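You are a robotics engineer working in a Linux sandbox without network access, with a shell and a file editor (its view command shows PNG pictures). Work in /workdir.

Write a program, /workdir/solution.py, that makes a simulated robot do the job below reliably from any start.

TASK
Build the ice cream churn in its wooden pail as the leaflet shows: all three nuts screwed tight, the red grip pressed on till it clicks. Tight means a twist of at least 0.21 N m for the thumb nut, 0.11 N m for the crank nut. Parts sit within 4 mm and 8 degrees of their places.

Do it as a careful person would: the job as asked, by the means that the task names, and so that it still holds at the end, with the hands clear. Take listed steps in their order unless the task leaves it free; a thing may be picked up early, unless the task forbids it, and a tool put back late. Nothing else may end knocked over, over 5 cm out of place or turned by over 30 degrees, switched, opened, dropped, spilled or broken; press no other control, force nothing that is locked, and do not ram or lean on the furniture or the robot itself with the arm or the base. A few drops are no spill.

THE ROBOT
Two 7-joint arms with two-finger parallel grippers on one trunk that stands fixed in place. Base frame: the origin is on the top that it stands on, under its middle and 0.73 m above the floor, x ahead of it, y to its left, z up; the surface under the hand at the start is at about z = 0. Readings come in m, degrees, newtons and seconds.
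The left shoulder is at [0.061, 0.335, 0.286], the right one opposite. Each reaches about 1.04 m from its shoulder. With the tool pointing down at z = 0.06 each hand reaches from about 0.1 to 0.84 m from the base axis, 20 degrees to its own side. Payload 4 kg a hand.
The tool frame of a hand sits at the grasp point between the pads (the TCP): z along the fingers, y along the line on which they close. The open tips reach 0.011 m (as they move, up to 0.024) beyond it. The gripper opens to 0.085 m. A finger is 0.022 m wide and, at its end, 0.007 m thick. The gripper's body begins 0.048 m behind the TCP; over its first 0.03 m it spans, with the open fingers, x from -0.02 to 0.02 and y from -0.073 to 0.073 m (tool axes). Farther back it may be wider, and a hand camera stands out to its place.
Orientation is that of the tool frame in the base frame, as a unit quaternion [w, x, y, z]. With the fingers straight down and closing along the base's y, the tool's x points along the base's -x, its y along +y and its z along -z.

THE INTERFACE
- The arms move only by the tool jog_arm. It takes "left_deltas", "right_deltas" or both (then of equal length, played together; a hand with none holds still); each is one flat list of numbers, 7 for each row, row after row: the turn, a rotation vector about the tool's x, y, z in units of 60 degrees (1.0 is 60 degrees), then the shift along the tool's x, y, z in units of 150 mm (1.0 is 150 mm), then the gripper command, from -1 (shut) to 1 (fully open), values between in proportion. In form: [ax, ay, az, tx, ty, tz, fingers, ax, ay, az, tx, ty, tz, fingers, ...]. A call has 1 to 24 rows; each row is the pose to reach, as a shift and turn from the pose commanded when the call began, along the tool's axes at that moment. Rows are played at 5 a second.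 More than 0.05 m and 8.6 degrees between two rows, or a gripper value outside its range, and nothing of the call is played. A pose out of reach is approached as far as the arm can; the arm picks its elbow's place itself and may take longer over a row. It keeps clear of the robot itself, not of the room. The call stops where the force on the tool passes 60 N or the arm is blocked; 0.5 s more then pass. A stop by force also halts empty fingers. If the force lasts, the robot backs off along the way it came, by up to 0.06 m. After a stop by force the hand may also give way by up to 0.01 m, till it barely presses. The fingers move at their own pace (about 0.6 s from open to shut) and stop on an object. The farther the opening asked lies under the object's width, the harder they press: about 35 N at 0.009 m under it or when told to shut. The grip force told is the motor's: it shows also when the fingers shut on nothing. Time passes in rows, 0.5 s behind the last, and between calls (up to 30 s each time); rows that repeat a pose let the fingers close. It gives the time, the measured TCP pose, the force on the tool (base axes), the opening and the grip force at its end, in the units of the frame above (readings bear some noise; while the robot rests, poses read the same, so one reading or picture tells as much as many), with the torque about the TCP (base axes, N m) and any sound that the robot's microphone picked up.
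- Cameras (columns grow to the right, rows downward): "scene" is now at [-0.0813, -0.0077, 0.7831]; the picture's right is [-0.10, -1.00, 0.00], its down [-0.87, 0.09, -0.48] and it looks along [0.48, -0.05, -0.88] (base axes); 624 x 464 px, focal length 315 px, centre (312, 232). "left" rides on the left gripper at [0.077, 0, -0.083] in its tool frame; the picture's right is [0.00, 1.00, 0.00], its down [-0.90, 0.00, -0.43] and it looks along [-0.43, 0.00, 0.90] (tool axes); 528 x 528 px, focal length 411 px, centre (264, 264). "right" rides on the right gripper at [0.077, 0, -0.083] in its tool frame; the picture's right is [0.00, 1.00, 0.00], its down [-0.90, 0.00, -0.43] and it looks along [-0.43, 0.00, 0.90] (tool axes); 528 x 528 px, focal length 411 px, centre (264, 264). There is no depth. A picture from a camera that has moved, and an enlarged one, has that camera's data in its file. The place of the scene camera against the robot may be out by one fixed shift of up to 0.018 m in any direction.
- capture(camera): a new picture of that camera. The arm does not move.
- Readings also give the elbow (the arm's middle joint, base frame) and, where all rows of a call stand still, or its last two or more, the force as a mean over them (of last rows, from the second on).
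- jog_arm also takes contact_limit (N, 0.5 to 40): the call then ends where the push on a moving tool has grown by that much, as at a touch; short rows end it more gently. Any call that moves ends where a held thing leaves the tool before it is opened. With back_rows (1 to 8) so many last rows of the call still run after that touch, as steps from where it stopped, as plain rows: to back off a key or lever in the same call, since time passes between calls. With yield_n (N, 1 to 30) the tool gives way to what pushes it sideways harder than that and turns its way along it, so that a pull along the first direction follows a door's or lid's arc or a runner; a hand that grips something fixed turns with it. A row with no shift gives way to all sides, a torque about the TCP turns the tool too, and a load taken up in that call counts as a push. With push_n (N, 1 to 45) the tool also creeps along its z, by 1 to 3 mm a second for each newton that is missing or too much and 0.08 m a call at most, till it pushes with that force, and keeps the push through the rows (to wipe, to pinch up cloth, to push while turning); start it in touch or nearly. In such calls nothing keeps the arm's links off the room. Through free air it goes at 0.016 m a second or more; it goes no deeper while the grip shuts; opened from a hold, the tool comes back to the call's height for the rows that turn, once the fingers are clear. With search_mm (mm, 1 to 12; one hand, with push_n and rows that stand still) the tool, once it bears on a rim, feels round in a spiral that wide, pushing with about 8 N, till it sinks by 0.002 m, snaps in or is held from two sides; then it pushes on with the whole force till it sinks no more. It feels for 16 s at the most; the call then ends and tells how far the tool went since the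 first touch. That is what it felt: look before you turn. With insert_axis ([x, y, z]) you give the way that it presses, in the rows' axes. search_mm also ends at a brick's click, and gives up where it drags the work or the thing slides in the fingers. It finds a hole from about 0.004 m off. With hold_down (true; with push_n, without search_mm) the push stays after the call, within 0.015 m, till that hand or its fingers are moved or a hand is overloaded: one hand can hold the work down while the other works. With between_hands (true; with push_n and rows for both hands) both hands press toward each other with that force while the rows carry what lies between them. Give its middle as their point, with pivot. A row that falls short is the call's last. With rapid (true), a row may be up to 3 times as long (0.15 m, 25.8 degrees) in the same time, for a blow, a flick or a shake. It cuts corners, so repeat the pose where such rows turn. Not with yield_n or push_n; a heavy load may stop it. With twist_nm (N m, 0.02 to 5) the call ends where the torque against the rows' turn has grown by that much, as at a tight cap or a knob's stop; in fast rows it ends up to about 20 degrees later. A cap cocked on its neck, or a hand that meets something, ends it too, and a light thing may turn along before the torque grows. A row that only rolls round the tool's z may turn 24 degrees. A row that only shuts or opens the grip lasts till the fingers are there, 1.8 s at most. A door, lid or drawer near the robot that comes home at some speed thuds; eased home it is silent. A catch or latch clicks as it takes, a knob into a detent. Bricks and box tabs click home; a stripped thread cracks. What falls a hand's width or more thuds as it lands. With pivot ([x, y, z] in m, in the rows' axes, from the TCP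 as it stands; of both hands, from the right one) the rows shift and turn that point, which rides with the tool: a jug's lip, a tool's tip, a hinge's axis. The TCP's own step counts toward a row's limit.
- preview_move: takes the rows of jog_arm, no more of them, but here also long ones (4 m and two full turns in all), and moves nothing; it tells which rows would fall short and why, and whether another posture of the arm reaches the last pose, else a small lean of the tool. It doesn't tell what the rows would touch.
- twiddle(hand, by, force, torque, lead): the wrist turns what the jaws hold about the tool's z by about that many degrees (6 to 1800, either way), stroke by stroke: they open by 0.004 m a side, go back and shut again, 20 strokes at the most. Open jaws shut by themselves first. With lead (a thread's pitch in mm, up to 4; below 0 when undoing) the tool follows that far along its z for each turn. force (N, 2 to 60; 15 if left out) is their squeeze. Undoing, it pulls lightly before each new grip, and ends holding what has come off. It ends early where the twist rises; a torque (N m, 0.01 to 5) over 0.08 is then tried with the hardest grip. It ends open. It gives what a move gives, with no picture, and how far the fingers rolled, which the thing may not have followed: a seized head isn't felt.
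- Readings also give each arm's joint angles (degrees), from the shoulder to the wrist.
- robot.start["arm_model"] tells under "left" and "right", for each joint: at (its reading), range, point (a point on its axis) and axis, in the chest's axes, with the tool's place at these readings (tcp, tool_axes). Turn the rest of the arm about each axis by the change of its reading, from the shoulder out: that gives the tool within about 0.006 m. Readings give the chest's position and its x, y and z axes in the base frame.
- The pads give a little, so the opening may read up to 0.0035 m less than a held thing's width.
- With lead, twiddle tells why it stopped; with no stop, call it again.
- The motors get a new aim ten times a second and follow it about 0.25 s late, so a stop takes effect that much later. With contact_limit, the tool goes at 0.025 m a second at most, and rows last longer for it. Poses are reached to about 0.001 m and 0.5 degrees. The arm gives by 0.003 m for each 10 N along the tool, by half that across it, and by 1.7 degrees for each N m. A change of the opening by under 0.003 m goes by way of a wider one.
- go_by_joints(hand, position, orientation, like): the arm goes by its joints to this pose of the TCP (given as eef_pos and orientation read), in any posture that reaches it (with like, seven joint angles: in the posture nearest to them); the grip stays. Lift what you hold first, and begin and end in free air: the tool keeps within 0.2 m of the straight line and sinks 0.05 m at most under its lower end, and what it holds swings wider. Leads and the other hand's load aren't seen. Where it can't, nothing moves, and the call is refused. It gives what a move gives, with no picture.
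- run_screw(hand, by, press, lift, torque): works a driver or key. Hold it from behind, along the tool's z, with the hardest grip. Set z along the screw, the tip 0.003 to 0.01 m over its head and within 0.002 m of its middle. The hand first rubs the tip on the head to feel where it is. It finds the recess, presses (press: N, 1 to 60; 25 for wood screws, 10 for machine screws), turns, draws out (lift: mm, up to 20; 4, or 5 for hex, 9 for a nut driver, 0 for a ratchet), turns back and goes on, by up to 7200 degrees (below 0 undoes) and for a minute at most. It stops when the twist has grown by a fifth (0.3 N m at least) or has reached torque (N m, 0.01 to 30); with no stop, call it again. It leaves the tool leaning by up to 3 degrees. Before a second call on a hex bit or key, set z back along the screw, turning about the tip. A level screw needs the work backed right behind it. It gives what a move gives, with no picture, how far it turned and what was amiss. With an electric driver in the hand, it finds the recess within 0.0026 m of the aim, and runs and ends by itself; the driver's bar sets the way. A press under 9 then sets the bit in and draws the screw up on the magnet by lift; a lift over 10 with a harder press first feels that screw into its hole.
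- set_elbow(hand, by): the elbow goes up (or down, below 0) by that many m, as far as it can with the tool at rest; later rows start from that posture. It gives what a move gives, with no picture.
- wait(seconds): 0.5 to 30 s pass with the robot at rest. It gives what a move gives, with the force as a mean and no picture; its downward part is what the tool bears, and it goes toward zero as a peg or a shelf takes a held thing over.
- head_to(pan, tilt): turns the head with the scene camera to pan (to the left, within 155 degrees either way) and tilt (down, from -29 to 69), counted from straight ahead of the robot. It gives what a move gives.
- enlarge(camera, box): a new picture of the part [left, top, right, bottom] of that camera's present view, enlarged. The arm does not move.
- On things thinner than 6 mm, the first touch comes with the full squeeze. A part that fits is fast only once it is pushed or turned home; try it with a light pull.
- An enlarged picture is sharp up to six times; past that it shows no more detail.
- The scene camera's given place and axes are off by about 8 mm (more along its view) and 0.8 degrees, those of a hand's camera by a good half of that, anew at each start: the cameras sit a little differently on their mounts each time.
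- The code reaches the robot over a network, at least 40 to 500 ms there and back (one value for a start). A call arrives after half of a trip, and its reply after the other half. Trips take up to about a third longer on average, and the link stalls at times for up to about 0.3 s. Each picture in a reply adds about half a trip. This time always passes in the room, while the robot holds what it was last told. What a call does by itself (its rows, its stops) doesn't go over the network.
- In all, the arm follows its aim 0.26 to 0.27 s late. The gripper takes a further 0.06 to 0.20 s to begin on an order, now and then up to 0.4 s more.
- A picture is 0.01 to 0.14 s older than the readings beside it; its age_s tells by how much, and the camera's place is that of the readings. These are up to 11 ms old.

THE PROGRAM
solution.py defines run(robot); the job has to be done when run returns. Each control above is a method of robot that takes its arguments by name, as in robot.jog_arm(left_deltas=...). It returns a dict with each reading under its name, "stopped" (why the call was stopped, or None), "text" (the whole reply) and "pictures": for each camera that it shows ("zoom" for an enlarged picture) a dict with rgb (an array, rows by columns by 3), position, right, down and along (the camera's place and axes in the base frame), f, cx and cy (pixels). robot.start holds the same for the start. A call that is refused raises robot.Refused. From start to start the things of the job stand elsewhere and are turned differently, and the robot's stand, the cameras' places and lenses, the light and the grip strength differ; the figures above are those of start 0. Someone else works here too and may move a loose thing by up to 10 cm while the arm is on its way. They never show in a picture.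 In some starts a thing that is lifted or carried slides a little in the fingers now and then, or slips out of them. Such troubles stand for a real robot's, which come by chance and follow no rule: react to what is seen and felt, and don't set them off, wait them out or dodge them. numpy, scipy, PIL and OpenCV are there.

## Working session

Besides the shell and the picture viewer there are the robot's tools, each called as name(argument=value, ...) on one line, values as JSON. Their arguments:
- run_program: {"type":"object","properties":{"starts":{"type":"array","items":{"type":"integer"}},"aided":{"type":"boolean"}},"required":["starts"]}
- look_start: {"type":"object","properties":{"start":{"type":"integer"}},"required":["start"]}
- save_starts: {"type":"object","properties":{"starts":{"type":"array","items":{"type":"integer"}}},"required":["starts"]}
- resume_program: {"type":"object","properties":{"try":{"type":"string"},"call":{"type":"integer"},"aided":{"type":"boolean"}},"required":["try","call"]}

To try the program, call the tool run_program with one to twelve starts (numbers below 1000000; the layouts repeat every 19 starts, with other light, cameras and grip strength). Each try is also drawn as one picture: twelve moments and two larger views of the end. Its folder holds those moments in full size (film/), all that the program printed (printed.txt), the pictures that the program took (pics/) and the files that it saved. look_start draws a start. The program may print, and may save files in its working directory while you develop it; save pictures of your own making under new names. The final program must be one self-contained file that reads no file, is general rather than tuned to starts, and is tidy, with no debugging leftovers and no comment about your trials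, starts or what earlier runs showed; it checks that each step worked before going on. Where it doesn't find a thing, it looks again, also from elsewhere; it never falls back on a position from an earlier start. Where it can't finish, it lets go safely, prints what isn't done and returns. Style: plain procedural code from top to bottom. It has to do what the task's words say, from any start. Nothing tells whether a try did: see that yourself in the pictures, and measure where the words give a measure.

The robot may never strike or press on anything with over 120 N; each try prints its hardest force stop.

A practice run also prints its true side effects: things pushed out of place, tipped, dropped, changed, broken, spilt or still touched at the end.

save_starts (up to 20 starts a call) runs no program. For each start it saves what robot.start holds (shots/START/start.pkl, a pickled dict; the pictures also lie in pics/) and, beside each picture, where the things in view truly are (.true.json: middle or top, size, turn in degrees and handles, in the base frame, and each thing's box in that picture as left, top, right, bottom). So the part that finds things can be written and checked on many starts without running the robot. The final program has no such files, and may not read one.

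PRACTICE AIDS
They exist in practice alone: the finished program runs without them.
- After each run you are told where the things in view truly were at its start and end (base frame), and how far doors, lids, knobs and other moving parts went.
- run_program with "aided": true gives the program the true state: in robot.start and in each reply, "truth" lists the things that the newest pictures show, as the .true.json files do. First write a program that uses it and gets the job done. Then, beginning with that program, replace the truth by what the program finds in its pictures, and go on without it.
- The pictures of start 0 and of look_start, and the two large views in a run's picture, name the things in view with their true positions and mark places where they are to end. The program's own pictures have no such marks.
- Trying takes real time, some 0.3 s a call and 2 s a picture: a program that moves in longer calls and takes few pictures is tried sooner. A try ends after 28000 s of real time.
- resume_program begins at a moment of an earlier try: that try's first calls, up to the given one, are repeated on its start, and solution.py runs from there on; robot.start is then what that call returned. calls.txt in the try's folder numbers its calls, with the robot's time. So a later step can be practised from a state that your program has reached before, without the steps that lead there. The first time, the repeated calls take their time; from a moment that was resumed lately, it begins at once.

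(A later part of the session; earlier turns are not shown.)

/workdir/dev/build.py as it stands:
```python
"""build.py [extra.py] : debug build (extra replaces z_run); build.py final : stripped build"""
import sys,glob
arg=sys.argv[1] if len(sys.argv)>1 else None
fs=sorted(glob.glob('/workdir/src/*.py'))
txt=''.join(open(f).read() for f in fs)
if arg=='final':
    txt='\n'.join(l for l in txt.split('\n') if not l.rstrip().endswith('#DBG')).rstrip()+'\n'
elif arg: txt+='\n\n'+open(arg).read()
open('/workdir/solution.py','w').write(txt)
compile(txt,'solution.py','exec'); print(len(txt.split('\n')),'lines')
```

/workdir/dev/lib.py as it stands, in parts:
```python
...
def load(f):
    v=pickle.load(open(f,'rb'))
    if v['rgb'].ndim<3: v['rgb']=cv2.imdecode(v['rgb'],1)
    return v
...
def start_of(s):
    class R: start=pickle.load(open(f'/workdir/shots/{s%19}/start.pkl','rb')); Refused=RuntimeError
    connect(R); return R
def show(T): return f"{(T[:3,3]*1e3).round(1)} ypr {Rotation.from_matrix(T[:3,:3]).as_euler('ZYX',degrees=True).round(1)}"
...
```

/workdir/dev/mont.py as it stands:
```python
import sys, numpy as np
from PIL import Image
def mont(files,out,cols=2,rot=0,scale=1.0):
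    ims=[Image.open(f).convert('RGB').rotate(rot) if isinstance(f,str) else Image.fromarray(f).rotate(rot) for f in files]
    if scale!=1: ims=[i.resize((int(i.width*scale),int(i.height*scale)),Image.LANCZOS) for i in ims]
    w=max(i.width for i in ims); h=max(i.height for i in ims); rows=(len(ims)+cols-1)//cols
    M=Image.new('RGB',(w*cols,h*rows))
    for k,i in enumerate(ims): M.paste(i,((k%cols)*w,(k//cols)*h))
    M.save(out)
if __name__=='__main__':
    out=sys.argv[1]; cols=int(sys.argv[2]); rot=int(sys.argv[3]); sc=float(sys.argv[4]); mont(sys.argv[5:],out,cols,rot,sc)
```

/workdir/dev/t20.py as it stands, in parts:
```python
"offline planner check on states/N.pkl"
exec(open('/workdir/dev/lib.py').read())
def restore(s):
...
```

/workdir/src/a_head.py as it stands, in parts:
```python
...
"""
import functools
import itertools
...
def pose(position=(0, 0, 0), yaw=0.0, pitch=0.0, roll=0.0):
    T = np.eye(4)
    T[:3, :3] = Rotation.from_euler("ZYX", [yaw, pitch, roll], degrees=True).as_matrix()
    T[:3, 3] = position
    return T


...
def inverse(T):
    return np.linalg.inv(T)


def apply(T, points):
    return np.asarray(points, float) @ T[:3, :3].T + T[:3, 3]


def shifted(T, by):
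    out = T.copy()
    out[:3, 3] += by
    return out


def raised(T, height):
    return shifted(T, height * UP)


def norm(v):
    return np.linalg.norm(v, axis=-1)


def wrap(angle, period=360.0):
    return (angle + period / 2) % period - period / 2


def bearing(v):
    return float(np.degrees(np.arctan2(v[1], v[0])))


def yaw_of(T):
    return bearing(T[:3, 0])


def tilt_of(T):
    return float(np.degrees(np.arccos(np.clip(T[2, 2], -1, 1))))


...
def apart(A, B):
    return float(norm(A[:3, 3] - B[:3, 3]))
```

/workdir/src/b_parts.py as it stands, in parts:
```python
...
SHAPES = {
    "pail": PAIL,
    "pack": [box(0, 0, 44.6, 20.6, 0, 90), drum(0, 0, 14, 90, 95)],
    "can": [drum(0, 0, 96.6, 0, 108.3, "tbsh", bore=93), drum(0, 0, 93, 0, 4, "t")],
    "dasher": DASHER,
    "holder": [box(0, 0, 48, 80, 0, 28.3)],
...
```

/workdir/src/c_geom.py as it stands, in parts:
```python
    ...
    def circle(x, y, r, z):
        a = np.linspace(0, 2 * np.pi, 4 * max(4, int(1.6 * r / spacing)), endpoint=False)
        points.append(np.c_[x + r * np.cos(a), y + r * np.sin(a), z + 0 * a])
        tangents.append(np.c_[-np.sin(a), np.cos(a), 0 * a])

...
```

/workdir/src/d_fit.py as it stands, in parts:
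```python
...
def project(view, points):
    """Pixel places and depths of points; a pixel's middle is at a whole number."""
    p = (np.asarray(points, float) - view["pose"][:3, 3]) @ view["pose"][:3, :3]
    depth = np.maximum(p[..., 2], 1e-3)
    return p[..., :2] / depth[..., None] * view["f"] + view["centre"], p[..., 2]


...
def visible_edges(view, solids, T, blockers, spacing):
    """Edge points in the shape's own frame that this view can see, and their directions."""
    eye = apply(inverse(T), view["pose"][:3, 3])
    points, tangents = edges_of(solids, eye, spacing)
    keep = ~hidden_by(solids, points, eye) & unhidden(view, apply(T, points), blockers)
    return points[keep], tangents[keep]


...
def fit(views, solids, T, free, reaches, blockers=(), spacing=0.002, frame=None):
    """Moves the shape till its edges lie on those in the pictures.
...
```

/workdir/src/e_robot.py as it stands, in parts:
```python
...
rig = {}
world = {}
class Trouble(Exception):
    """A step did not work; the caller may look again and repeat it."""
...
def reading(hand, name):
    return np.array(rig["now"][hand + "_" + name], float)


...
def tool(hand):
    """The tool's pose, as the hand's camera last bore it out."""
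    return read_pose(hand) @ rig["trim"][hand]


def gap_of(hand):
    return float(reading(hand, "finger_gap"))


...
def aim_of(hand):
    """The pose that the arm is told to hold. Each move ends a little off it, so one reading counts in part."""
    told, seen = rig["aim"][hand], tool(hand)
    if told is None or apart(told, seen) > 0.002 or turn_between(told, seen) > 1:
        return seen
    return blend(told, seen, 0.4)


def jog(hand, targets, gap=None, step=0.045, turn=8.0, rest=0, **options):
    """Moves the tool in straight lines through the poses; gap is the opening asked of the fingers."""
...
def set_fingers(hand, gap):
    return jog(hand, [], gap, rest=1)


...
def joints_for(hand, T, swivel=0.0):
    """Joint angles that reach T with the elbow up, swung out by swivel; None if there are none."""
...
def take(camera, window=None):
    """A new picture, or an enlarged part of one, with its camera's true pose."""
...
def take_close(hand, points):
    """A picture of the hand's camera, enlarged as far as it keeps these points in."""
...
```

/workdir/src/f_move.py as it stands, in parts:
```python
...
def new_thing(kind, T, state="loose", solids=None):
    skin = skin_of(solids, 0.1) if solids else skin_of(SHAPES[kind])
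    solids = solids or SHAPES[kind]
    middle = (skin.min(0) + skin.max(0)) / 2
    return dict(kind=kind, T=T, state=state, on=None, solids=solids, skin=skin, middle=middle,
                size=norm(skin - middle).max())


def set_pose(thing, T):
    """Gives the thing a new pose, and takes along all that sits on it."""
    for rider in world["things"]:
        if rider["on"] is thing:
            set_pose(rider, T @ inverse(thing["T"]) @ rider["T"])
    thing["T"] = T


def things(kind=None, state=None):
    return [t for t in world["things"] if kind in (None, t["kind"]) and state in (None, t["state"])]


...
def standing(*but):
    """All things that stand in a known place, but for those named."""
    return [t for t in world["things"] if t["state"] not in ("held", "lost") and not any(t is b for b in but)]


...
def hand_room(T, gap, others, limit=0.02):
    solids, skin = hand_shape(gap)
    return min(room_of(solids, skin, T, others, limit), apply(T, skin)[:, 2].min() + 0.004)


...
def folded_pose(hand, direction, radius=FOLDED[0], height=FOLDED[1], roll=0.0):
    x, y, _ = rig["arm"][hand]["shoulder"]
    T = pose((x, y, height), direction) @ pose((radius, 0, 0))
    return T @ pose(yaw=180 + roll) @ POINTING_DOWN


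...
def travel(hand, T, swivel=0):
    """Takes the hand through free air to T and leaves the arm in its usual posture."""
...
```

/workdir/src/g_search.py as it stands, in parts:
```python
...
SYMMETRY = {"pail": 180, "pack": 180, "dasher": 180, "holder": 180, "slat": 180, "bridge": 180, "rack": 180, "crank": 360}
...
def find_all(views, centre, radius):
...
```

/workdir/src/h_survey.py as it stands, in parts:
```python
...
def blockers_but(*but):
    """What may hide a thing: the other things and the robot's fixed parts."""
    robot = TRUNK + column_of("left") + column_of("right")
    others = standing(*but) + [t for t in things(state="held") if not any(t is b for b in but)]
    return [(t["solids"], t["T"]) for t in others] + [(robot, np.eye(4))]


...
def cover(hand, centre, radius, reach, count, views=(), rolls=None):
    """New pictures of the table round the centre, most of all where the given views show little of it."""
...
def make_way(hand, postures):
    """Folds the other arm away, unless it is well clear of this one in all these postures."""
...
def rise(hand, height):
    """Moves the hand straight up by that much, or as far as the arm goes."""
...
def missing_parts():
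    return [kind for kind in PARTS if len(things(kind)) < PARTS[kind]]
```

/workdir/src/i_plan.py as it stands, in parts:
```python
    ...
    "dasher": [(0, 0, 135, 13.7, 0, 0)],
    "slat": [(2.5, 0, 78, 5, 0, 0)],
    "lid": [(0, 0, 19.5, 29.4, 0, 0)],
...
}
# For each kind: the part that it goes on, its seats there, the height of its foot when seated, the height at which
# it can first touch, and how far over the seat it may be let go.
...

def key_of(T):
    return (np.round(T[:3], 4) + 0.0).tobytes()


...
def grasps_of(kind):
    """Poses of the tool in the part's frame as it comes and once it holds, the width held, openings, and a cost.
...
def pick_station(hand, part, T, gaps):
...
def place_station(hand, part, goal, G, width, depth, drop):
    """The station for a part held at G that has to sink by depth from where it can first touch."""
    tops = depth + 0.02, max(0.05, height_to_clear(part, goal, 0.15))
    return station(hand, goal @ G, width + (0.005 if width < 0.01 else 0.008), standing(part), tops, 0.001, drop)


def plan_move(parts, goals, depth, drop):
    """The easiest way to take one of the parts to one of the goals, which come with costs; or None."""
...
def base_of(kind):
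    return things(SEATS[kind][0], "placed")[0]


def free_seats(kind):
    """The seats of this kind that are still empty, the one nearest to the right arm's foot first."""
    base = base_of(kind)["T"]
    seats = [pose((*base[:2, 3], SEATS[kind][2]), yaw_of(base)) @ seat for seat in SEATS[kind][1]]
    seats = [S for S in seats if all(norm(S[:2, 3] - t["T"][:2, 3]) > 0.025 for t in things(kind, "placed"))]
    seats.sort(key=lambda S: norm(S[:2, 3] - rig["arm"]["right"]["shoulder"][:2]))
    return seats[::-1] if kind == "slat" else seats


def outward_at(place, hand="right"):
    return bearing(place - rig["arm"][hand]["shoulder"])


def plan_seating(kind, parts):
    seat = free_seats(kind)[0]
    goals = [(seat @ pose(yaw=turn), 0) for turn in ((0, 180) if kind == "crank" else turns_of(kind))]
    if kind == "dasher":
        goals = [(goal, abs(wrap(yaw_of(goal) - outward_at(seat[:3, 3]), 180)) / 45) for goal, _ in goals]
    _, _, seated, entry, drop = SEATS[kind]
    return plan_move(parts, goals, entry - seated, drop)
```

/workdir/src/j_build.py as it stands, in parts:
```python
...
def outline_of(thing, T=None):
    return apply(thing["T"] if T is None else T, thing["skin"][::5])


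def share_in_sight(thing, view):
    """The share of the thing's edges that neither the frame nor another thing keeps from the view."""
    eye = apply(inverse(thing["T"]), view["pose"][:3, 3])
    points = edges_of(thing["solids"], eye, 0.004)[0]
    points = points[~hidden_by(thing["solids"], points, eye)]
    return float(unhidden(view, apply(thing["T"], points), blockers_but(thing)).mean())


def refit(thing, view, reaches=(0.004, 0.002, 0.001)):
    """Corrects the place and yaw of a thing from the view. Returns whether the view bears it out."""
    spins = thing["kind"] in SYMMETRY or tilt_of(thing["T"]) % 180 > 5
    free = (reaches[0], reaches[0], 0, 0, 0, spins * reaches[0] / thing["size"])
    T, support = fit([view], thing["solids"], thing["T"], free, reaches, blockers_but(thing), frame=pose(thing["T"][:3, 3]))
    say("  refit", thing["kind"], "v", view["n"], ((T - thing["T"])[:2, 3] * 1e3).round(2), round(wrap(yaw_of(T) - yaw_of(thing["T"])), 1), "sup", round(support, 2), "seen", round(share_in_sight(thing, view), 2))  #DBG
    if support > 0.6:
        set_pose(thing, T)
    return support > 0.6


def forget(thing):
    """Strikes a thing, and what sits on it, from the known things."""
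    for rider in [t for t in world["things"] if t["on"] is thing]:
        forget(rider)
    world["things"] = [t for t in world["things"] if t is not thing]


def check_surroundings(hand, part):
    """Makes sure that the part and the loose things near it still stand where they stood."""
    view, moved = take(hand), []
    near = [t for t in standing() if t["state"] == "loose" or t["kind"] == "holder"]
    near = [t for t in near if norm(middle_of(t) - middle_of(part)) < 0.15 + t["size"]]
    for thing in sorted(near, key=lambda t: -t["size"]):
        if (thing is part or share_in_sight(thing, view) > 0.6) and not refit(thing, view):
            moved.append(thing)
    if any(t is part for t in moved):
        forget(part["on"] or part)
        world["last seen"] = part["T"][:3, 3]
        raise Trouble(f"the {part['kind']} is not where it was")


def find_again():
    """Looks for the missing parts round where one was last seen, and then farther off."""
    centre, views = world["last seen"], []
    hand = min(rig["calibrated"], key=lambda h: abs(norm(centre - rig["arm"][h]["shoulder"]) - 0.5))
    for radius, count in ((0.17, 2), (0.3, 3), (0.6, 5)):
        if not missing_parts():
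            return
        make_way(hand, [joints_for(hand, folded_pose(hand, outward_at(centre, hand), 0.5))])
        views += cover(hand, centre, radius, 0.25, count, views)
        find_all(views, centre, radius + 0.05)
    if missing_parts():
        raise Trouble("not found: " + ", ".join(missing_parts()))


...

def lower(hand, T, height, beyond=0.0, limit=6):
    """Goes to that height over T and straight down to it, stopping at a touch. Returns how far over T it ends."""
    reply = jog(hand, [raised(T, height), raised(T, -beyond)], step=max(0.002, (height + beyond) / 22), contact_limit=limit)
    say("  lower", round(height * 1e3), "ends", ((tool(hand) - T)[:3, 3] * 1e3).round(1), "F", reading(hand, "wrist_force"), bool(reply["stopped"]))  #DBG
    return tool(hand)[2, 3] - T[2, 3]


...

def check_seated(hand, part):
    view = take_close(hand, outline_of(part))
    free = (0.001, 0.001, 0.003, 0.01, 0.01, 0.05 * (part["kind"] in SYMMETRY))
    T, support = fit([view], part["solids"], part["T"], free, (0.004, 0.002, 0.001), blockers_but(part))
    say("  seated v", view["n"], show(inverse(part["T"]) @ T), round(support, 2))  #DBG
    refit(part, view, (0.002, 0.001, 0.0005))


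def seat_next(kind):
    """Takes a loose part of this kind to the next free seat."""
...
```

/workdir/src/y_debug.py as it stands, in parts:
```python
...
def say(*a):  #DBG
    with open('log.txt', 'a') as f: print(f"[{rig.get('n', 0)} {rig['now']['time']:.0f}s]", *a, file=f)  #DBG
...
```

```bash
cd /workdir && for s in 1 3 12 16; do grep -h "lower" runs/029_start$s/log.txt | sed 's/.*lower//; s/F .*\]//' | tr -s ' ' | tr '\n' ';'; echo; done; head -c 1500 runs/029_start1/calls.txt | tail -5; sed -n 44,47p runs/029_start1/calls.txt | cut -c1-300; ls runs/029_start1 | grep -v "^[vs]0"; grep -h "TROUBLE\|stopped" runs/029_start{3,12,16}/log.txt | cut -c1-150 | grep -v "force on the tool changed"
```

```text
 115 ends [-0.8 0.1 -0.5] False; 97 ends [-0.1 -0.7 -0.3] False; 115 ends [-0.6 0.2 0.5] False; 97 ends [-1. -0.1 -1.7] False; 80 ends [-0.4 0.9 -0.4] False; 97 ends [ 0.4 0.1 -0.2] False; 115 ends [-0.3 -0.6 0.5] False; 97 ends [1. 0.1 1.6] False; 112 ends [-0.6 0.4 -0.2] False; 97 ends [0.4 0.2 0.2] False; 112 ends [0.3 0.4 0.2] False; 97 ends [-0. -0.6 -0.6] False; 111 ends [-0.4 1.6 -0.4] False; 105 ends [0.3 0.3 2.5] True; 105 ends [-0.5 1. 2. ] True; 80 ends [-1.1 0.4 0.4] False; 114 ends [-0.1 0.3 0.4] False; 112 ends [-0.7 0.1 -0. ] False; 110 ends [-0.9 0.1 5.4] True; 110 ends [-1. 0.4 4.8] True; 110 ends [-0.4 -0.1 5. ] True; 110 ends [-0.8 0.5 74.9] True; 110 ends [-0. -0.5 5.3] True;
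 115 ends [ 0.2 -0. -0.2] False; 97 ends [-0.6 -0.3 -0.8] False; 80 ends [-0.6 -0.2 -0.3] False; 97 ends [ 0.4 -0. 0.2] False; 120 ends [-1. -0.4 -0.9] False; 97 ends [ 0.2 -0.5 -0.3] False; 112 ends [-0.5 -1. -0.7] False; 97 ends [-0.3 -0.5 0.2] False; 94 ends [-0.4 -0.4 -1.2] False; 97 ends [0.4 0.2 0.5] False; 80 ends [ 0.5 0.3 -1.1] False; 97 ends [ 0.4 -0.9 -0.4] False; 80 ends [ 0. -0.7 -0.2] False; 105 ends [-0.6 0.3 2.3] True; 120 ends [-1.3 -1. -0.7] False; 114 ends [-1. -0.1 0.5] True; 112 ends [-1. 0.2 -1.1] False; 110 ends [-0.3 -0.6 73.2] True; 110 ends [ 1.3 -0.6 73. ] True; 110 ends [-0.5 1.2 73. ] True; 110 ends [-0.2 -0.5 72.9] True; 110 ends [ 0.2 -0.8 72.1] True;
 115 ends [-0.4 -0.4 0.5] False; 94 ends [ 0.1 -0. -0.5] False; 115 ends [-0.4 0.6 0. ] False; 97 ends [-0.5 0.2 0.3] False; 112 ends [-0.4 1. -0.2] False; 97 ends [ 0.5 -0.4 -0.5] False; 128 ends [-0.3 0.5 0. ] False; 97 ends [-0.9 -0.2 -0. ] False; 112 ends [ 0. 0.3 -0. ] False; 97 ends [-0.4 0.7 0.4] False; 127 ends [-0.3 -0.5 -0.7] False; 94 ends [ 0.7 -0.3 -0.6] False; 198 ends [-0.9 0.2 0.1] False; 105 ends [0.1 0.2 0.4] True; 120 ends [-0.8 -0.2 -0.5] False; 114 ends [-0.5 0.8 0.1] True; 112 ends [-0.8 -0.3 0.1] False; 110 ends [ 0.8 -0.3 3.5] True; 110 ends [ 0.1 -0.3 3.3] True; 110 ends [-0.1 0.7 3.1] True; 60 ends [-0.4 0.7 -0.4] False;
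 80 ends [-0.1 0.3 -1. ] False; 97 ends [ 0.3 -0.3 -0.1] False; 115 ends [ 0.1 -1.1 -0.1] False; 97 ends [ 0.3 -0.1 0.5] False; 127 ends [ 0.3 -0.3 -0.1] False; 97 ends [-0.4 0.1 -0. ] False; 128 ends [-0.4 -0. 0.2] False; 97 ends [-0.2 -0.1 0. ] False; 115 ends [-0.1 -0.1 -0.3] False; 97 ends [ 0.3 -0.4 0.5] False; 127 ends [0.2 0.3 0. ] False; 97 ends [ 0.2 -0.2 -0.6] False; 170 ends [ 0.8 0.1 -0.1] False; 105 ends [ 0.6 -0.2 -1.1] False; 120 ends [ 0.4 -0.2 0.1] False; 114 ends [ 0.1 -0.1 -1.6] False; 112 ends [ 0.1 -0.3 -0.2] False; 100 ends [ 0.1 -0.3 60. ] True; 100 ends [ 0.2 -0.3 60.2] True; 100 ends [-0.9 -0. 59.5] True; 100 ends [-0.4 0.5 59.5] True; 100 ends [-0.1 -0.1 58.6] True;
71 213.9 s jog_arm
72 214.1 s enlarge
73 215.9 s jog_arm
74 220.7 s go_by_joints
75 220.9 s captu44 157.7 s enlarge
45 163.4 s jog_arm
46 164.7 s jog_arm
47 164.9 s enlarge
calls.txt
film
film.png
log.txt
pics
printed.txt
solution.py
[196 457s] TROUBLE the slat does not go in
[193 478s] TROUBLE the slat cannot be reached
[193 452s] TROUBLE the slat does not go in
```

```bash
cd /workdir && grep -A32 "PLAN can" runs/029_start16/log.txt | cut -c1-190 | sed 's/ypr//; s/np.float64//g'; cat dev/sv.py
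```

```text
[130 297s] PLAN can right 0.9 at [211.4 103.6   0. ]  [-0.  0.  0.] grasp [-45.8  12.3 118.2] ypr [-105.   -0.    0.] {'gap': 0.027800000000000002, 'top': (0.16979999999999992),
[134 306s]   refit can v 134 [-0.23 -0.22] 0.0 sup 0.94 seen 1.0
[134 306s]   refit thumb nut v 134 [ 0.17 -0.23] 0.0 sup 1.0 seen 1.0
[135 306s]   refit can v 135 [ 0.03 -0.04] 0.0 sup 0.81 seen 1.0
[136 314s]   lower 170 ends [ 0.8  0.1 -0.1] F [0.5 0.1 0.4] False
[138 315s]   closed gap 0.0 force 29.7 [-0.5 -0.7 -0.2]  [-0.   0.2  0.1]
[138 315s]   in hand v 138 [-0.  0. -0.]  [ 0.  0. -0.] 0.12
[138 315s]   in hand v 138 [ 0.1  0.  -0.5]  [-0.   0.1 -0. ] 0.12
[142 321s]   in hand v 142 [ 0.2 -0.1  0. ]  [-0.5 -0.   0. ] 0.28
[142 321s]   in hand v 142 [ 1.6 -0.   0.6]  [-0.4  0.6 -0.1] 0.32
[142 321s]   refit pail v 142 [-0.22  1.01] -0.2 sup 0.89 seen 0.52
[144 323s]   in hand v 144 [-0.  -0.1  0. ]  [ 0.   0.1 -0. ] 0.33
[144 323s]   in hand v 144 [ 0.7 -0.2 -3.2]  [-0.3  0.9 -0. ] 0.34
[144 323s]   refit pail v 144 [ 0.65 -0.36] -0.0 sup 0.79 seen 0.17
[145 329s]   lower 105 ends [ 0.6 -0.2 -1.1] F [-0.5  0.3 -0.6] False
[148 332s]   seated v 148 [0.8 0.8 6.9]  [ 0.  -0.2 -1.1] 0.66
[148 332s]   refit can v 148 [ 0.03 -0.3 ] 0.0 sup 0.37 seen 0.9
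[148 332s] STATE dasher
[148 332s] PLAN dasher right 0.4 at [466.   75.6   0. ]  [90.  0.  0.] grasp [  0.   -0.  159.3] ypr [150.  -0.  -0.] {'gap': 0.0377, 'top': (0.11999999999999998), 'stop': np.fl
[151 336s]   refit dasher v 151 [-0.05 -0.13] -0.1 sup 0.87 seen 1.0
[151 336s]   refit holder v 151 [ 0.   -0.31] -0.2 sup 0.97 seen 0.91
[151 336s]   refit slat v 151 [-0.01  0.44] -0.1 sup 0.92 seen 0.8
[151 336s]   refit slat v 151 [-0.32  0.32] -1.8 sup 0.98 seen 0.8
[152 336s]   refit dasher v 152 [ 0.13 -0.05] 0.1 sup 0.87 seen 1.0
[153 343s]   lower 120 ends [ 0.4 -0.2  0.1] F [ 0.7 -1.1  0.8] False
[155 344s]   closed gap 14.0 force 39.6 [-0.5 -0.6  0.1]  [0.1 0.1 0. ]
[155 344s]   in hand v 155 [ 0. -0. -0.]  [-0.1  0.2 -0.1] 0.87
[155 344s]   in hand v 155 [ 0.1 -0.  -0.1]  [-0.1  0.3 -0.1] 0.87
[158 349s]   in hand v 158 [ 0. -0.  0.]  [-0. -0.  0.] 0.87
[158 349s]   in hand v 158 [-0. -0.  0.]  [-0. -0.  0.] 0.87
[158 349s]   refit pail v 158 [ 0.16 -0.13] -0.0 sup 0.94 seen 0.72
[160 350s]   in hand v 160 [-0.  0.  0.]  [ 0.1 -0.   0. ] 0.89
[160 350s]   in hand v 160 [-0.1  0.   0.1]  [ 0.1 -0.   0. ] 0.89
"sv.py run cols scale [n ...] -> view/a.png"
exec(open('/workdir/dev/meas.py').read())
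run=sys.argv[1]; run=int(run) if run.isdigit() else run
d=glob.glob(f'/workdir/runs/{run:03d}_*')[0] if isinstance(run,int) else '/workdir/runs/'+run
ns=[int(a) for a in sys.argv[4:]] or [int(f[-8:-4]) for f in sorted(glob.glob(d+'/v*.pkl'))]
ims=[]
for n in ns:
    v=L(run,n); im=v['rgb'] if v['camera']=='scene' else v['rgb'][::-1,::-1]
    im=im.copy(); cv2.putText(im,str(n),(4,24),0,0.8,(255,255,0),2); ims.append(im)
mont(ims,'/workdir/view/a.png',int(sys.argv[2]),0,float(sys.argv[3])); print(ns)
```

```bash
cd /workdir && cat > dev/ov.py <<'EOF'
"ov.py run cols scale n[:kind,kind] ... -> view/a.png with the believed things overlaid"
exec(open('/workdir/dev/lib.py').read())
run=sys.argv[1]; ims=[]
for a in sys.argv[4:]:
    n,_,kinds=a.partition(':'); r=run
    if '/' in n: r,n=n.split('/')
    v=load(f'/workdir/runs/{r}/v{int(n):04d}.pkl'); th=[(k,s,T,so or SHAPES[k]) for k,s,T,so in v['things']]
    im=v['rgb'].copy()
    for k,s,T,so in th:
        if k in kinds.replace('_',' ').split(','):
            P,_=visible_edges(v,so,T,[(o,U) for _,_,U,o in th if U is not T],0.002)
            for u in project(v,apply(T,P))[0]: cv2.circle(im,tuple(int(round(x)) for x in u),1,(255,0,255),-1)
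    if v['camera']!='scene': im=im[::-1,::-1].copy()
    cv2.putText(im,n,(4,24),0,0.8,(255,255,0),2); ims.append(im)
mont(ims,'/workdir/view/a.png',int(sys.argv[2]),0,float(sys.argv[3]))
EOF
grep -A14 "PLAN slat" runs/029_start3/log.txt | cut -c1-120 | tail -11;  python3 dev/ov.py 029_start1 3 0.9 182:slat 185:slat 187:slat,dasher 029_start3/179:slat,dasher 029_start3/182:slat,dasher 029_start3/185
```

```text
[170 369s]   refit thumb nut v 170 [ 0.36 -0.43] 0.0 sup 0.97 seen 1.0
[171 369s]   refit slat v 171 [0.74 0.03] -0.3 sup 0.96 seen 0.8
[172 375s]   lower 112 ends [-1.   0.2 -1.1] F [-0.1  0.4  0.5] False
[174 376s]   closed gap 5.3 force 31.4 [ 0.5  0.4 -0.7] ypr [-0.2  0.1 -0. ]
[174 376s]   in hand v 174 [-0.2 -0.  -0.1] ypr [-0.4  0.   0. ] 0.79
[174 376s]   in hand v 174 [-2.1 -0.1  1.9] ypr [-0.2  3.8  0. ] 0.82
[177 382s]   in hand v 177 [-0.1  0.  -0. ] ypr [-0. -0. -0.] 0.94
[177 382s]   in hand v 177 [-0.8  0.   0.7] ypr [-0.  -0.5 -0.1] 0.94
[177 382s]   refit pail v 177 [-0.14 -0.2 ] 0.0 sup 0.92 seen 0.73
[179 384s]   in hand v 179 [0.1 0.1 0. ] ypr [-0.1 -0.   0. ] 0.78
[179 384s]   in hand v 179 [-3.5 -0.1  3.8] ypr [0.4 2.3 0.1] 0.97
```

View /workdir/view/a.png

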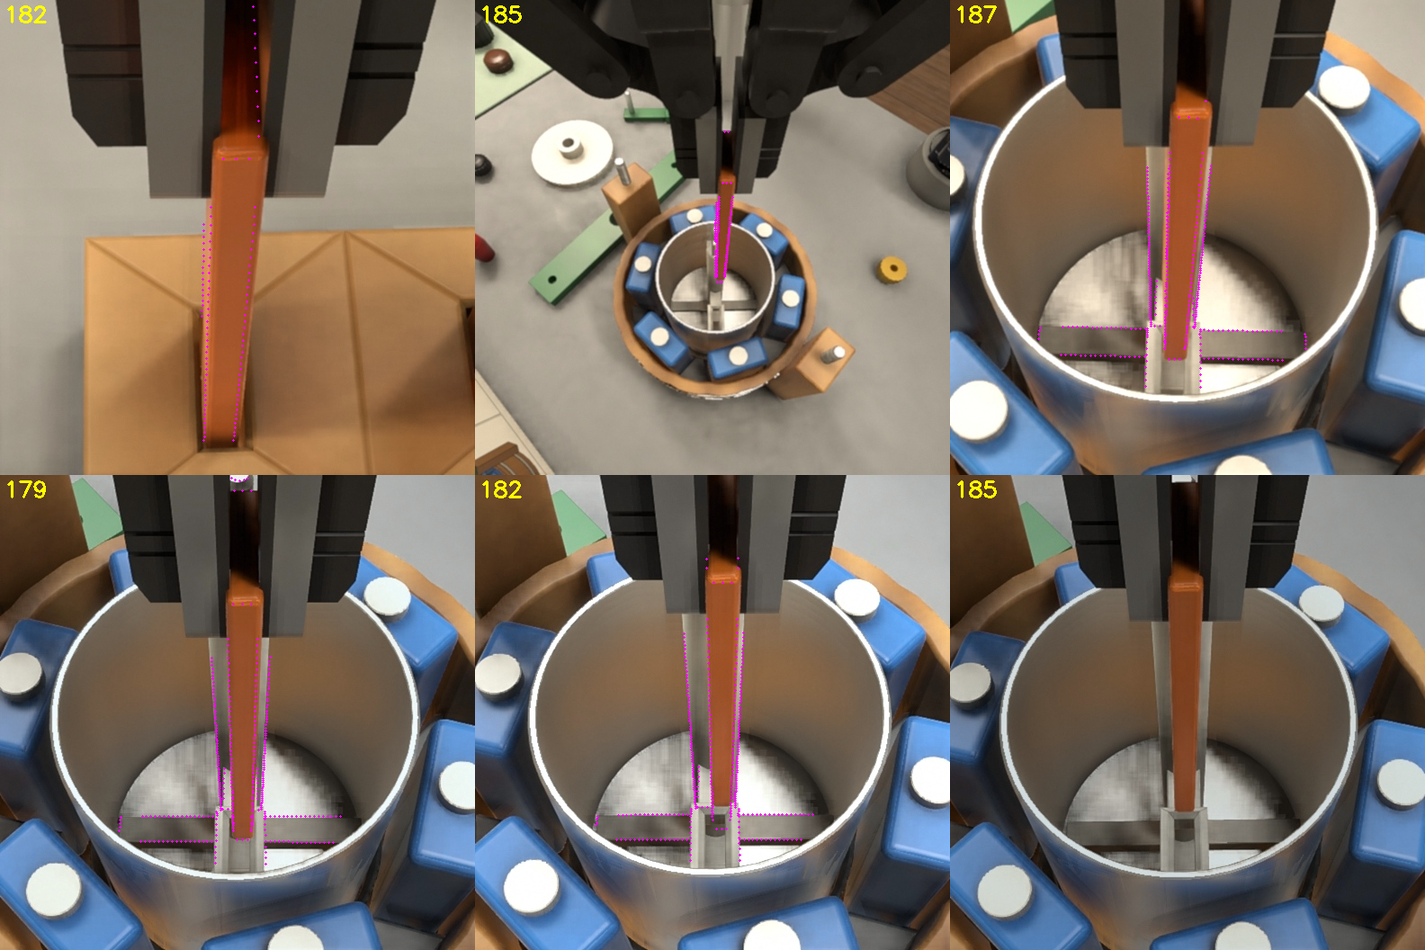

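```bash
cd /workdir && cat >> dev/lib.py <<'EOF'
def state_of(run,n=None):
    s=int(run.split('start')[1]); start_of(s)
    f=sorted(glob.glob(f'/workdir/runs/{run}/s0*.pkl'))[-1] if n is None else f'/workdir/runs/{run}/s{n:04d}.pkl'
    r,w=pickle.load(open(f,'rb')); rig.update(r); world.update(w)
def view_of(run,n,things_too=True):
    v=load(f'/workdir/runs/{run}/v{n:04d}.pkl')
    if things_too: world['things']=[new_thing(k,T,s,so) for k,s,T,so in v['things']]
    rig['now']=v['now']; return v
EOF
cat > /tmp/t.py <<'EOF'
exec(open('/workdir/dev/lib.py').read())
state_of('029_start12')
for t in things():
    if t['kind'] in('slat','dasher','holder','can'): print(t['kind'],t['state'],show(t['T']))
part=things('slat','loose')[0]; seat=free_seats('slat')[0]; print(show(seat))
for A,G,w,gaps,c in grasps_of('slat'):
    if c==0:
        print(show(G),pick_station('right',part,part['T']@A,gaps))
        for turn in (0,180):
            g=seat@pose(yaw=turn); print('   ',[ (t['kind'],round(hand_room(g@G,0.01,[t])*1e3,1)) for t in standing(part) if hand_room(g@G,0.01,[t])<0.008],place_station('right',part,g,G,w,0.1,0.01))
EOF
python3 /tmp/t.py; tail -32 runs/029_start12/log.txt | cut -c1-130 | grep -v "in hand"
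```

```text
can placed [ 330.  -199.9   12. ] ypr [15.5  0.   0. ]
dasher placed [ 330.3 -197.2   16. ] ypr [-153.5    0.     0. ]
holder fixed [477.5  99.6   0. ] ypr [165.5   0.    0. ]
slat loose [482.1 119.2   8. ] ypr [164.1   0.    0. ]
slat placed [ 302.1 -212.1   20. ] ypr [26.  0.  0.]
[ 358.6 -183.1   20. ] ypr [-153.5    0.     0. ]
[  2.5   0.  102.2] ypr [180.   0. 180.] {'gap': 0.029, 'top': np.float64(0.08), 'stop': np.float64(0.0), 'swivel': 0, 'cost': np.float64(0.3456)}
    [('can', np.float64(-0.7)), ('dasher', np.float64(2.2))] None
    [('can', np.float64(-3.4)), ('pack', np.float64(4.8)), ('dasher', np.float64(7.2)), ('pack', np.float64(4.2))] None
[ -2.5   0.  102.2] ypr [ -0.   0. 180.] {'gap': 0.029, 'top': np.float64(0.08), 'stop': np.float64(0.0), 'swivel': 0, 'cost': np.float64(0.3456)}
    [('can', np.float64(-3.4)), ('pack', np.float64(4.8)), ('dasher', np.float64(7.2)), ('pack', np.float64(4.2))] None
    [('can', np.float64(-0.7)), ('dasher', np.float64(2.2))] None
[  2.5  -0.  102.2] ypr [ -0.   0. 180.] {'gap': 0.029, 'top': np.float64(0.08), 'stop': np.float64(0.0), 'swivel': 0, 'cost': np.float64(0.3456)}
    [('can', np.float64(-0.7)), ('dasher', np.float64(2.2))] None
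    [('can', np.float64(-3.4)), ('pack', np.float64(4.8)), ('dasher', np.float64(5.2)), ('pack', np.float64(4.2))] None
[ -2.5   0.  102.2] ypr [180.   0. 180.] {'gap': 0.029, 'top': np.float64(0.08), 'stop': np.float64(0.0), 'swivel': 0, 'cost': np.float64(0.3456)}
    [('can', np.float64(-3.4)), ('pack', np.float64(4.8)), ('dasher', np.float64(5.2)), ('pack', np.float64(4.2))] None
    [('can', np.float64(-0.7)), ('dasher', np.float64(2.2))] None
[166 400s]   lower 112 ends [-0.8 -0.3  0.1] F [-0.3 -0.4  0.4] False
[168 402s]   closed gap 5.3 force 28.1 [ 0.8 -0.2 -0.2] ypr [ 0.3 -0.  -0.1]
[171 408s]   refit pail v 171 [ 0.12 -0.06] 0.0 sup 0.93 seen 0.71
[173 411s]   refit dasher v 173 [0.   0.32] -0.0 sup 0.97 seen 0.4
[174 417s]    < jog_arm {'contact_limit': 6} stopped in row 23 (right hand): the force on the tool changed by as much as was asked
[174 417s]   lower 110 ends [ 0.8 -0.3  3.5] F [-1.3  0.4  1.5] True
[176 419s]   refit dasher v 176 [-0.36 -0.11] 2.2 sup 0.82 seen 0.4
[177 425s]    < jog_arm {'contact_limit': 6} stopped in row 23 (right hand): the force on the tool changed by as much as was asked
[177 425s]   lower 110 ends [ 0.1 -0.3  3.3] F [-1.6 -0.7  0.8] True
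[179 427s]   refit dasher v 179 [-0.47 -0.08] 0.4 sup 0.83 seen 0.4
[180 433s]    < jog_arm {'contact_limit': 6} stopped in row 23 (right hand): the force on the tool changed by as much as was asked
[180 433s]   lower 110 ends [-0.1  0.7  3.1] F [-0.6  0.3  0.4] True
[181 450s]    < jog_arm {'push_n': 8, 'search_mm': 3, 'insert_axis': [0.029032873932576236, 0.0007188629209097253, 0.9995781987755
[181 450s]   searched 2.4
[184 455s]   seated v 184 [-0.1 -0.4 -0.6] ypr [-0.4 -0.   0.2] 0.97
[184 455s]   refit slat v 184 [-0.27  0.65] -0.5 sup 0.89 seen 0.24
[184 455s] STATE slat
[187 463s]   refit dasher v 187 [1.2  1.44] 0.6 sup 0.89 seen 0.87
[188 468s]   lower 60 ends [-0.4  0.7 -0.4] F [-0.1  0.   0.3] False
[193 478s]   refit dasher v 193 [0.28 0.28] -0.0 sup 0.93 seen 0.83
[193 478s] TROUBLE the slat cannot be reached
[193 478s] STATE trouble
```

```bash
cd /workdir && python3 - <<'EOF'
def sub(f,a,b,n=1):
    s=open(f).read(); assert s.count(a)>=1,(f,a); open(f,'w').write(s.replace(a,b) if n==0 else s.replace(a,b,n))
def between(f,a,b,new):
    s=open(f).read(); i=s.index(a); j=s.index(b,i); open(f,'w').write(s[:i]+new+s[j:])
f='src/i_plan.py'
sub(f,'"slat": [(2.5, 0, 78, 5, 0, 0)],','"slat": [(2.5, 0, 80, 5, 0, 0), (2.5, 0, 85, 5, 0, 1.5)],')
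between(f,'# For each kind: the part that it goes on','def key_of','''# For each kind: the part that it goes on, its seats there, the height of its foot when seated, the heights over that
# at which it meets the first and the last rim, and how far over the seat it may be let go.
Seat = collections.namedtuple("Seat", "base places height first last drop")
SEATS = {
    "pack": Seat("pail", [pose(yaw=a) @ pose((0.0648, 0, 0), 90) for a in range(30, 360, 60)], 0.012, 0.095, 0.014, 0.02),
    "can": Seat("pail", [pose()], 0.012, 0.095, 0.014, 0.004),
    "dasher": Seat("can", [pose()], 0.016, 0.104, 0.01, 0.0),
    "slat": Seat("dasher", [pose((0.0317, 0, 0)), pose((-0.0317, 0, 0))], 0.02, 0.1, 0.0125, 0.01),
    "lid": Seat("dasher", [pose()], 0.112, 0.09, 0.008, 0.006),
    "bridge": Seat("pail", [pose()], 0.15, 0.052, 0.012, 0.003),
    "thumb nut": Seat("pail", [pose((0.101, 0, 0)), pose((-0.101, 0, 0))], 0.1723, 0.0067, 0.0057, 0.0),
    "bush": Seat("dasher", [pose()], 0.1525, 0.0495, 0.0125, 0.009),
    "crank": Seat("dasher", [pose()], 0.1715, 0.0305, 0.012, 0.002),
    "crank nut": Seat("dasher", [pose()], 0.1935, 0.0085, 0.007, 0.0),
    "grip": Seat("crank", [pose((0.062, 0, 0))], 0.1805, 0.0375, 0.008, 0.0),
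}
CENTRED_BY = {"lid": "can", "bush": "bridge"}


''')
sub(f,'things(SEATS[kind][0], "placed")','things(SEATS[kind].base, "placed")')
sub(f,'SEATS[kind][2]), yaw_of(base)) @ seat for seat in SEATS[kind][1]]','SEATS[kind].height), yaw_of(base)) @ seat for seat in SEATS[kind].places]')
sub(f,'''    _, _, seated, entry, drop = SEATS[kind]
    return plan_move(parts, goals, entry - seated, drop)''','''    return plan_move(parts, goals, SEATS[kind].first, SEATS[kind].drop)''')
sub('src/a_head.py','import functools','import collections\nimport functools')

f='src/j_build.py'
between(f,'def refit','def forget','''def refitted(thing, view, reaches=(0.004, 0.002, 0.001)):
    """The thing's pose with its place and yaw corrected from the view, or None if the view does not bear it out."""
    spins = thing["kind"] in SYMMETRY or tilt_of(thing["T"]) % 180 > 5
    free = (reaches[0], reaches[0], 0, 0, 0, spins * reaches[0] / thing["size"])
    T, support = fit([view], thing["solids"], thing["T"], free, reaches, blockers_but(thing), frame=pose(thing["T"][:3, 3]))
    say("  refit", thing["kind"], "v", view["n"], ((T - thing["T"])[:2, 3] * 1e3).round(2), round(wrap(yaw_of(T) - yaw_of(thing["T"])), 1), "sup", round(support, 2), "seen", round(share_in_sight(thing, view), 2))  #DBG
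    return T if support > 0.6 else None


def refit(thing, view, reaches=(0.004, 0.002, 0.001)):
    """Corrects the pose of a thing from the view. Returns whether the view bears it out."""
    T = refitted(thing, view, reaches)
    if T is not None:
        set_pose(thing, T)
    return T is not None


''')
between(f,'def check_surroundings','def find_again','''def give_up_place(thing):
    """Ends the step because a thing is no longer where it was."""
    world["last seen"] = thing["T"][:3, 3]
    forget(thing["on"] if thing["on"] and thing["on"]["kind"] == "holder" else thing)
    raise Trouble(f"the {thing['kind']} is not where it was")


def check_surroundings(hand, part):
    """Makes sure that the part and the loose things near it still stand where they stood."""
    view = take(hand)
    if not refit(part, view):
        give_up_place(part)
    for thing in standing(part):
        if thing["state"] == "loose" and apart(thing["T"], part["T"]) < 0.15 + thing["size"]:
            if share_in_sight(thing, view) > 0.7 and refitted(thing, view) is None:
                give_up_place(thing)


''')
between(f,'def lower','def check_seated','''def lower(hand, T, height, beyond=0.0, limit=6, by_way_of=()):
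    """Goes to that height over T and straight down to it, stopping at a touch. Returns how far over T it ends."""
    way = [*by_way_of, raised(T, -beyond)] if by_way_of else [raised(T, height), raised(T, -beyond)]
    reply = jog(hand, way, step=max(0.002, (height + beyond) / (24 - len(way))), contact_limit=limit)
    say("  lower", round(height * 1e3), "ends", ((tool(hand) - T)[:3, 3] * 1e3).round(1), "F", reading(hand, "wrist_force"), bool(reply["stopped"]))  #DBG
    return tool(hand)[2, 3] - T[2, 3]


def holds(hand):
    width = rig["held"][hand]["width"]
    return abs(gap_of(hand) - width) < min(0.004, 0.6 * width)


def check_hold(hand):
    if not holds(hand):
        raise Trouble(f"the {rig['held'][hand]['kind']} is not between the fingers")


def pick_up(plan):
    """Looks at the part from above and again with the fingers round it, takes it and lifts it."""
    hand, part, at = plan["hand"], plan["part"], plan["pick"]
    set_fingers(hand, at["gap"])
    travel(hand, raised(part["T"] @ plan["approach"], at["top"]), at["swivel"])
    check_surroundings(hand, part)
    short = lower(hand, part["T"] @ plan["approach"], at["top"])
    if short > 0.003 or not refit(part, take_close(hand, outline_of(part)), (0.002, 0.001)):
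        rise(hand, at["top"] - short)
        give_up_place(part)
    set_fingers(hand, max(plan["width"] - 0.012, 0))
    error = inverse(tool(hand)) @ part["T"] @ plan["approach"]
    part.update(state="held", on=None, width=plan["width"], in_hand=pose(error[:3, 3] * (1, 0, 1)) @ inverse(plan["grasp"]))
    rig["held"][hand] = part
    say("  closed gap", round(gap_of(hand) * 1e3, 1), "force", reading(hand, "gripper_force"), show(error))  #DBG
    check_hold(hand)
    fit_in_hand(hand, take_close(hand, outline_of(part)))  #DBG
    T = aim_of(hand)
    jog(hand, [raised(T, 0.01), raised(T, 0.02), raised(T, 0.035), raised(T, at["top"])], step=0.025)
    check_hold(hand)


def fit_in_hand(hand, view, eager=False):
    """Corrects the pose of the held part where the view shows that it has slid down or swung between the pads."""
    part, T = rig["held"][hand], view["tool"]
    frame, P = pose(apply(T, (0, 0, 0.015)), bearing(T[:3, 1]) - 90), T @ part["in_hand"]
    (steady, before), (slid, after) = (fit([view], part["solids"], P, free, reaches, (), 0.0015, frame) for free, reaches in (
        ((0.0001, 0.0001, 0.0001, 0, 0, 0.003), (0.001,)),
        ((0.0002, 0.0001, 0.005, 0, 0.08, 0.01), (0.005, 0.003, 0.0015, 0.001))))
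    shift = norm(outline_of(part, slid) - outline_of(part, P)).max()
    say("  in hand v", view["n"], show(inverse(frame) @ slid @ inverse(P) @ frame), "shift", round(shift * 1e3, 1), round(before, 2), round(after, 2))  #DBG
    if after > 0.6 and (eager or shift > 0.0015 and after > before + 0.05):
        say("  SLID")  #DBG
        part["T"], part["in_hand"] = slid, inverse(T) @ slid


def let_go(hand, gap, top):
    """Opens the fingers a little and draws the hand straight up."""
    rig["held"][hand] = None
    set_fingers(hand, gap)
    T = aim_of(hand)
    jog(hand, [raised(T, 0.005), raised(T, 0.015), raised(T, 0.03), raised(T, max(top, 0.035))], step=0.025)


def put_in(plan):
    """Carries the held part over its seat, looks at both, lowers it, lets go, and checks how it sits."""
    hand, part, at = plan["hand"], plan["part"], plan["place"]
    kind, pail = part["kind"], things("pail")[0]
    base, seat = base_of(kind), SEATS[kind]
    on_base = inverse(plan["base pose"]) @ plan["goal"]

    def goal():
        G = base["T"] @ on_base
        return G if kind in SYMMETRY else shifted(plan["goal"], (G - plan["goal"])[:3, 3])

    def target(height):
        return raised(goal(), height) @ inverse(part["in_hand"])

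    travel(hand, target(at["top"]), at["swivel"])
    check_hold(hand)
    view = take(hand)
    fit_in_hand(hand, view)
    refit(pail, view)
    height = seat.first + 0.01
    for attempt in range(5):
        jog(hand, [target(height)], step=0.02)
        check_hold(hand)
        view = take_close(hand, np.vstack([outline_of(part, raised(goal(), h)) for h in (0, height)]))
        fit_in_hand(hand, view, attempt > 0)
        if kind == "thumb nut" or share_in_sight(base, view) > 0.35:
            refit(base, view, (0.002, 0.001, 0.0005))
        aside = (things(CENTRED_BY.get(kind, seat.base))[0]["T"] - base["T"])[:3, 3] * (1, 1, 0)
        way = [target(height), target(seat.last + 0.004), shifted(target(seat.last + 0.001), aside)] if aside.any() else []
        T = shifted(target(at["stop"]), aside)
        short = lower(hand, T, height - at["stop"], 0 if at["stop"] else 0.002, by_way_of=way)
        if short > seat.last / 2 and attempt >= 2:
            jog(hand, [], rest=2, push_n=6, search_mm=3, insert_axis=(-tool(hand)[2, :3]).tolist())
            rig["aim"][hand] = None
            short = tool(hand)[2, 3] - T[2, 3]
            say("  searched", round(short * 1e3, 1))  #DBG
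        check_hold(hand)
        if short <= seat.last / 2:
            break
    else:
        jog(hand, [target(at["top"])], step=0.02)
        raise Trouble(f"the {kind} does not go in")
    part.update(T=shifted(goal(), aside), state="placed", on=base)
    let_go(hand, at["gap"], at["top"] - at["stop"])
    check_seated(hand, part)


''')
sub(f,'''    refit(part, view, (0.002, 0.001, 0.0005))


def seat_next''','''    refit(part, view, (0.002, 0.001))


def seat_next''')
sub(f,'''    centre, views = world["last seen"], []
''','''    if not missing_parts():
        return
    centre, views = world["last seen"], []
''')
sub(f,'''        if not missing_parts():
            return
        make_way(hand, [joints_for(hand, folded_pose(hand, outward_at(centre, hand), 0.5))])
        views += cover(hand, centre, radius, 0.25, count, views)
        find_all(views, centre, radius + 0.05)
    if missing_parts():
        raise''','''        make_way(hand, [joints_for(hand, folded_pose(hand, outward_at(centre, hand), 0.5))])
        views += cover(hand, centre, radius, 0.25, count, views)
        find_all(views, centre, radius + 0.05)
        if not missing_parts():
            return
    raise''')
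EOF
python3 dev/build.py
```

```text
1850 lines
```

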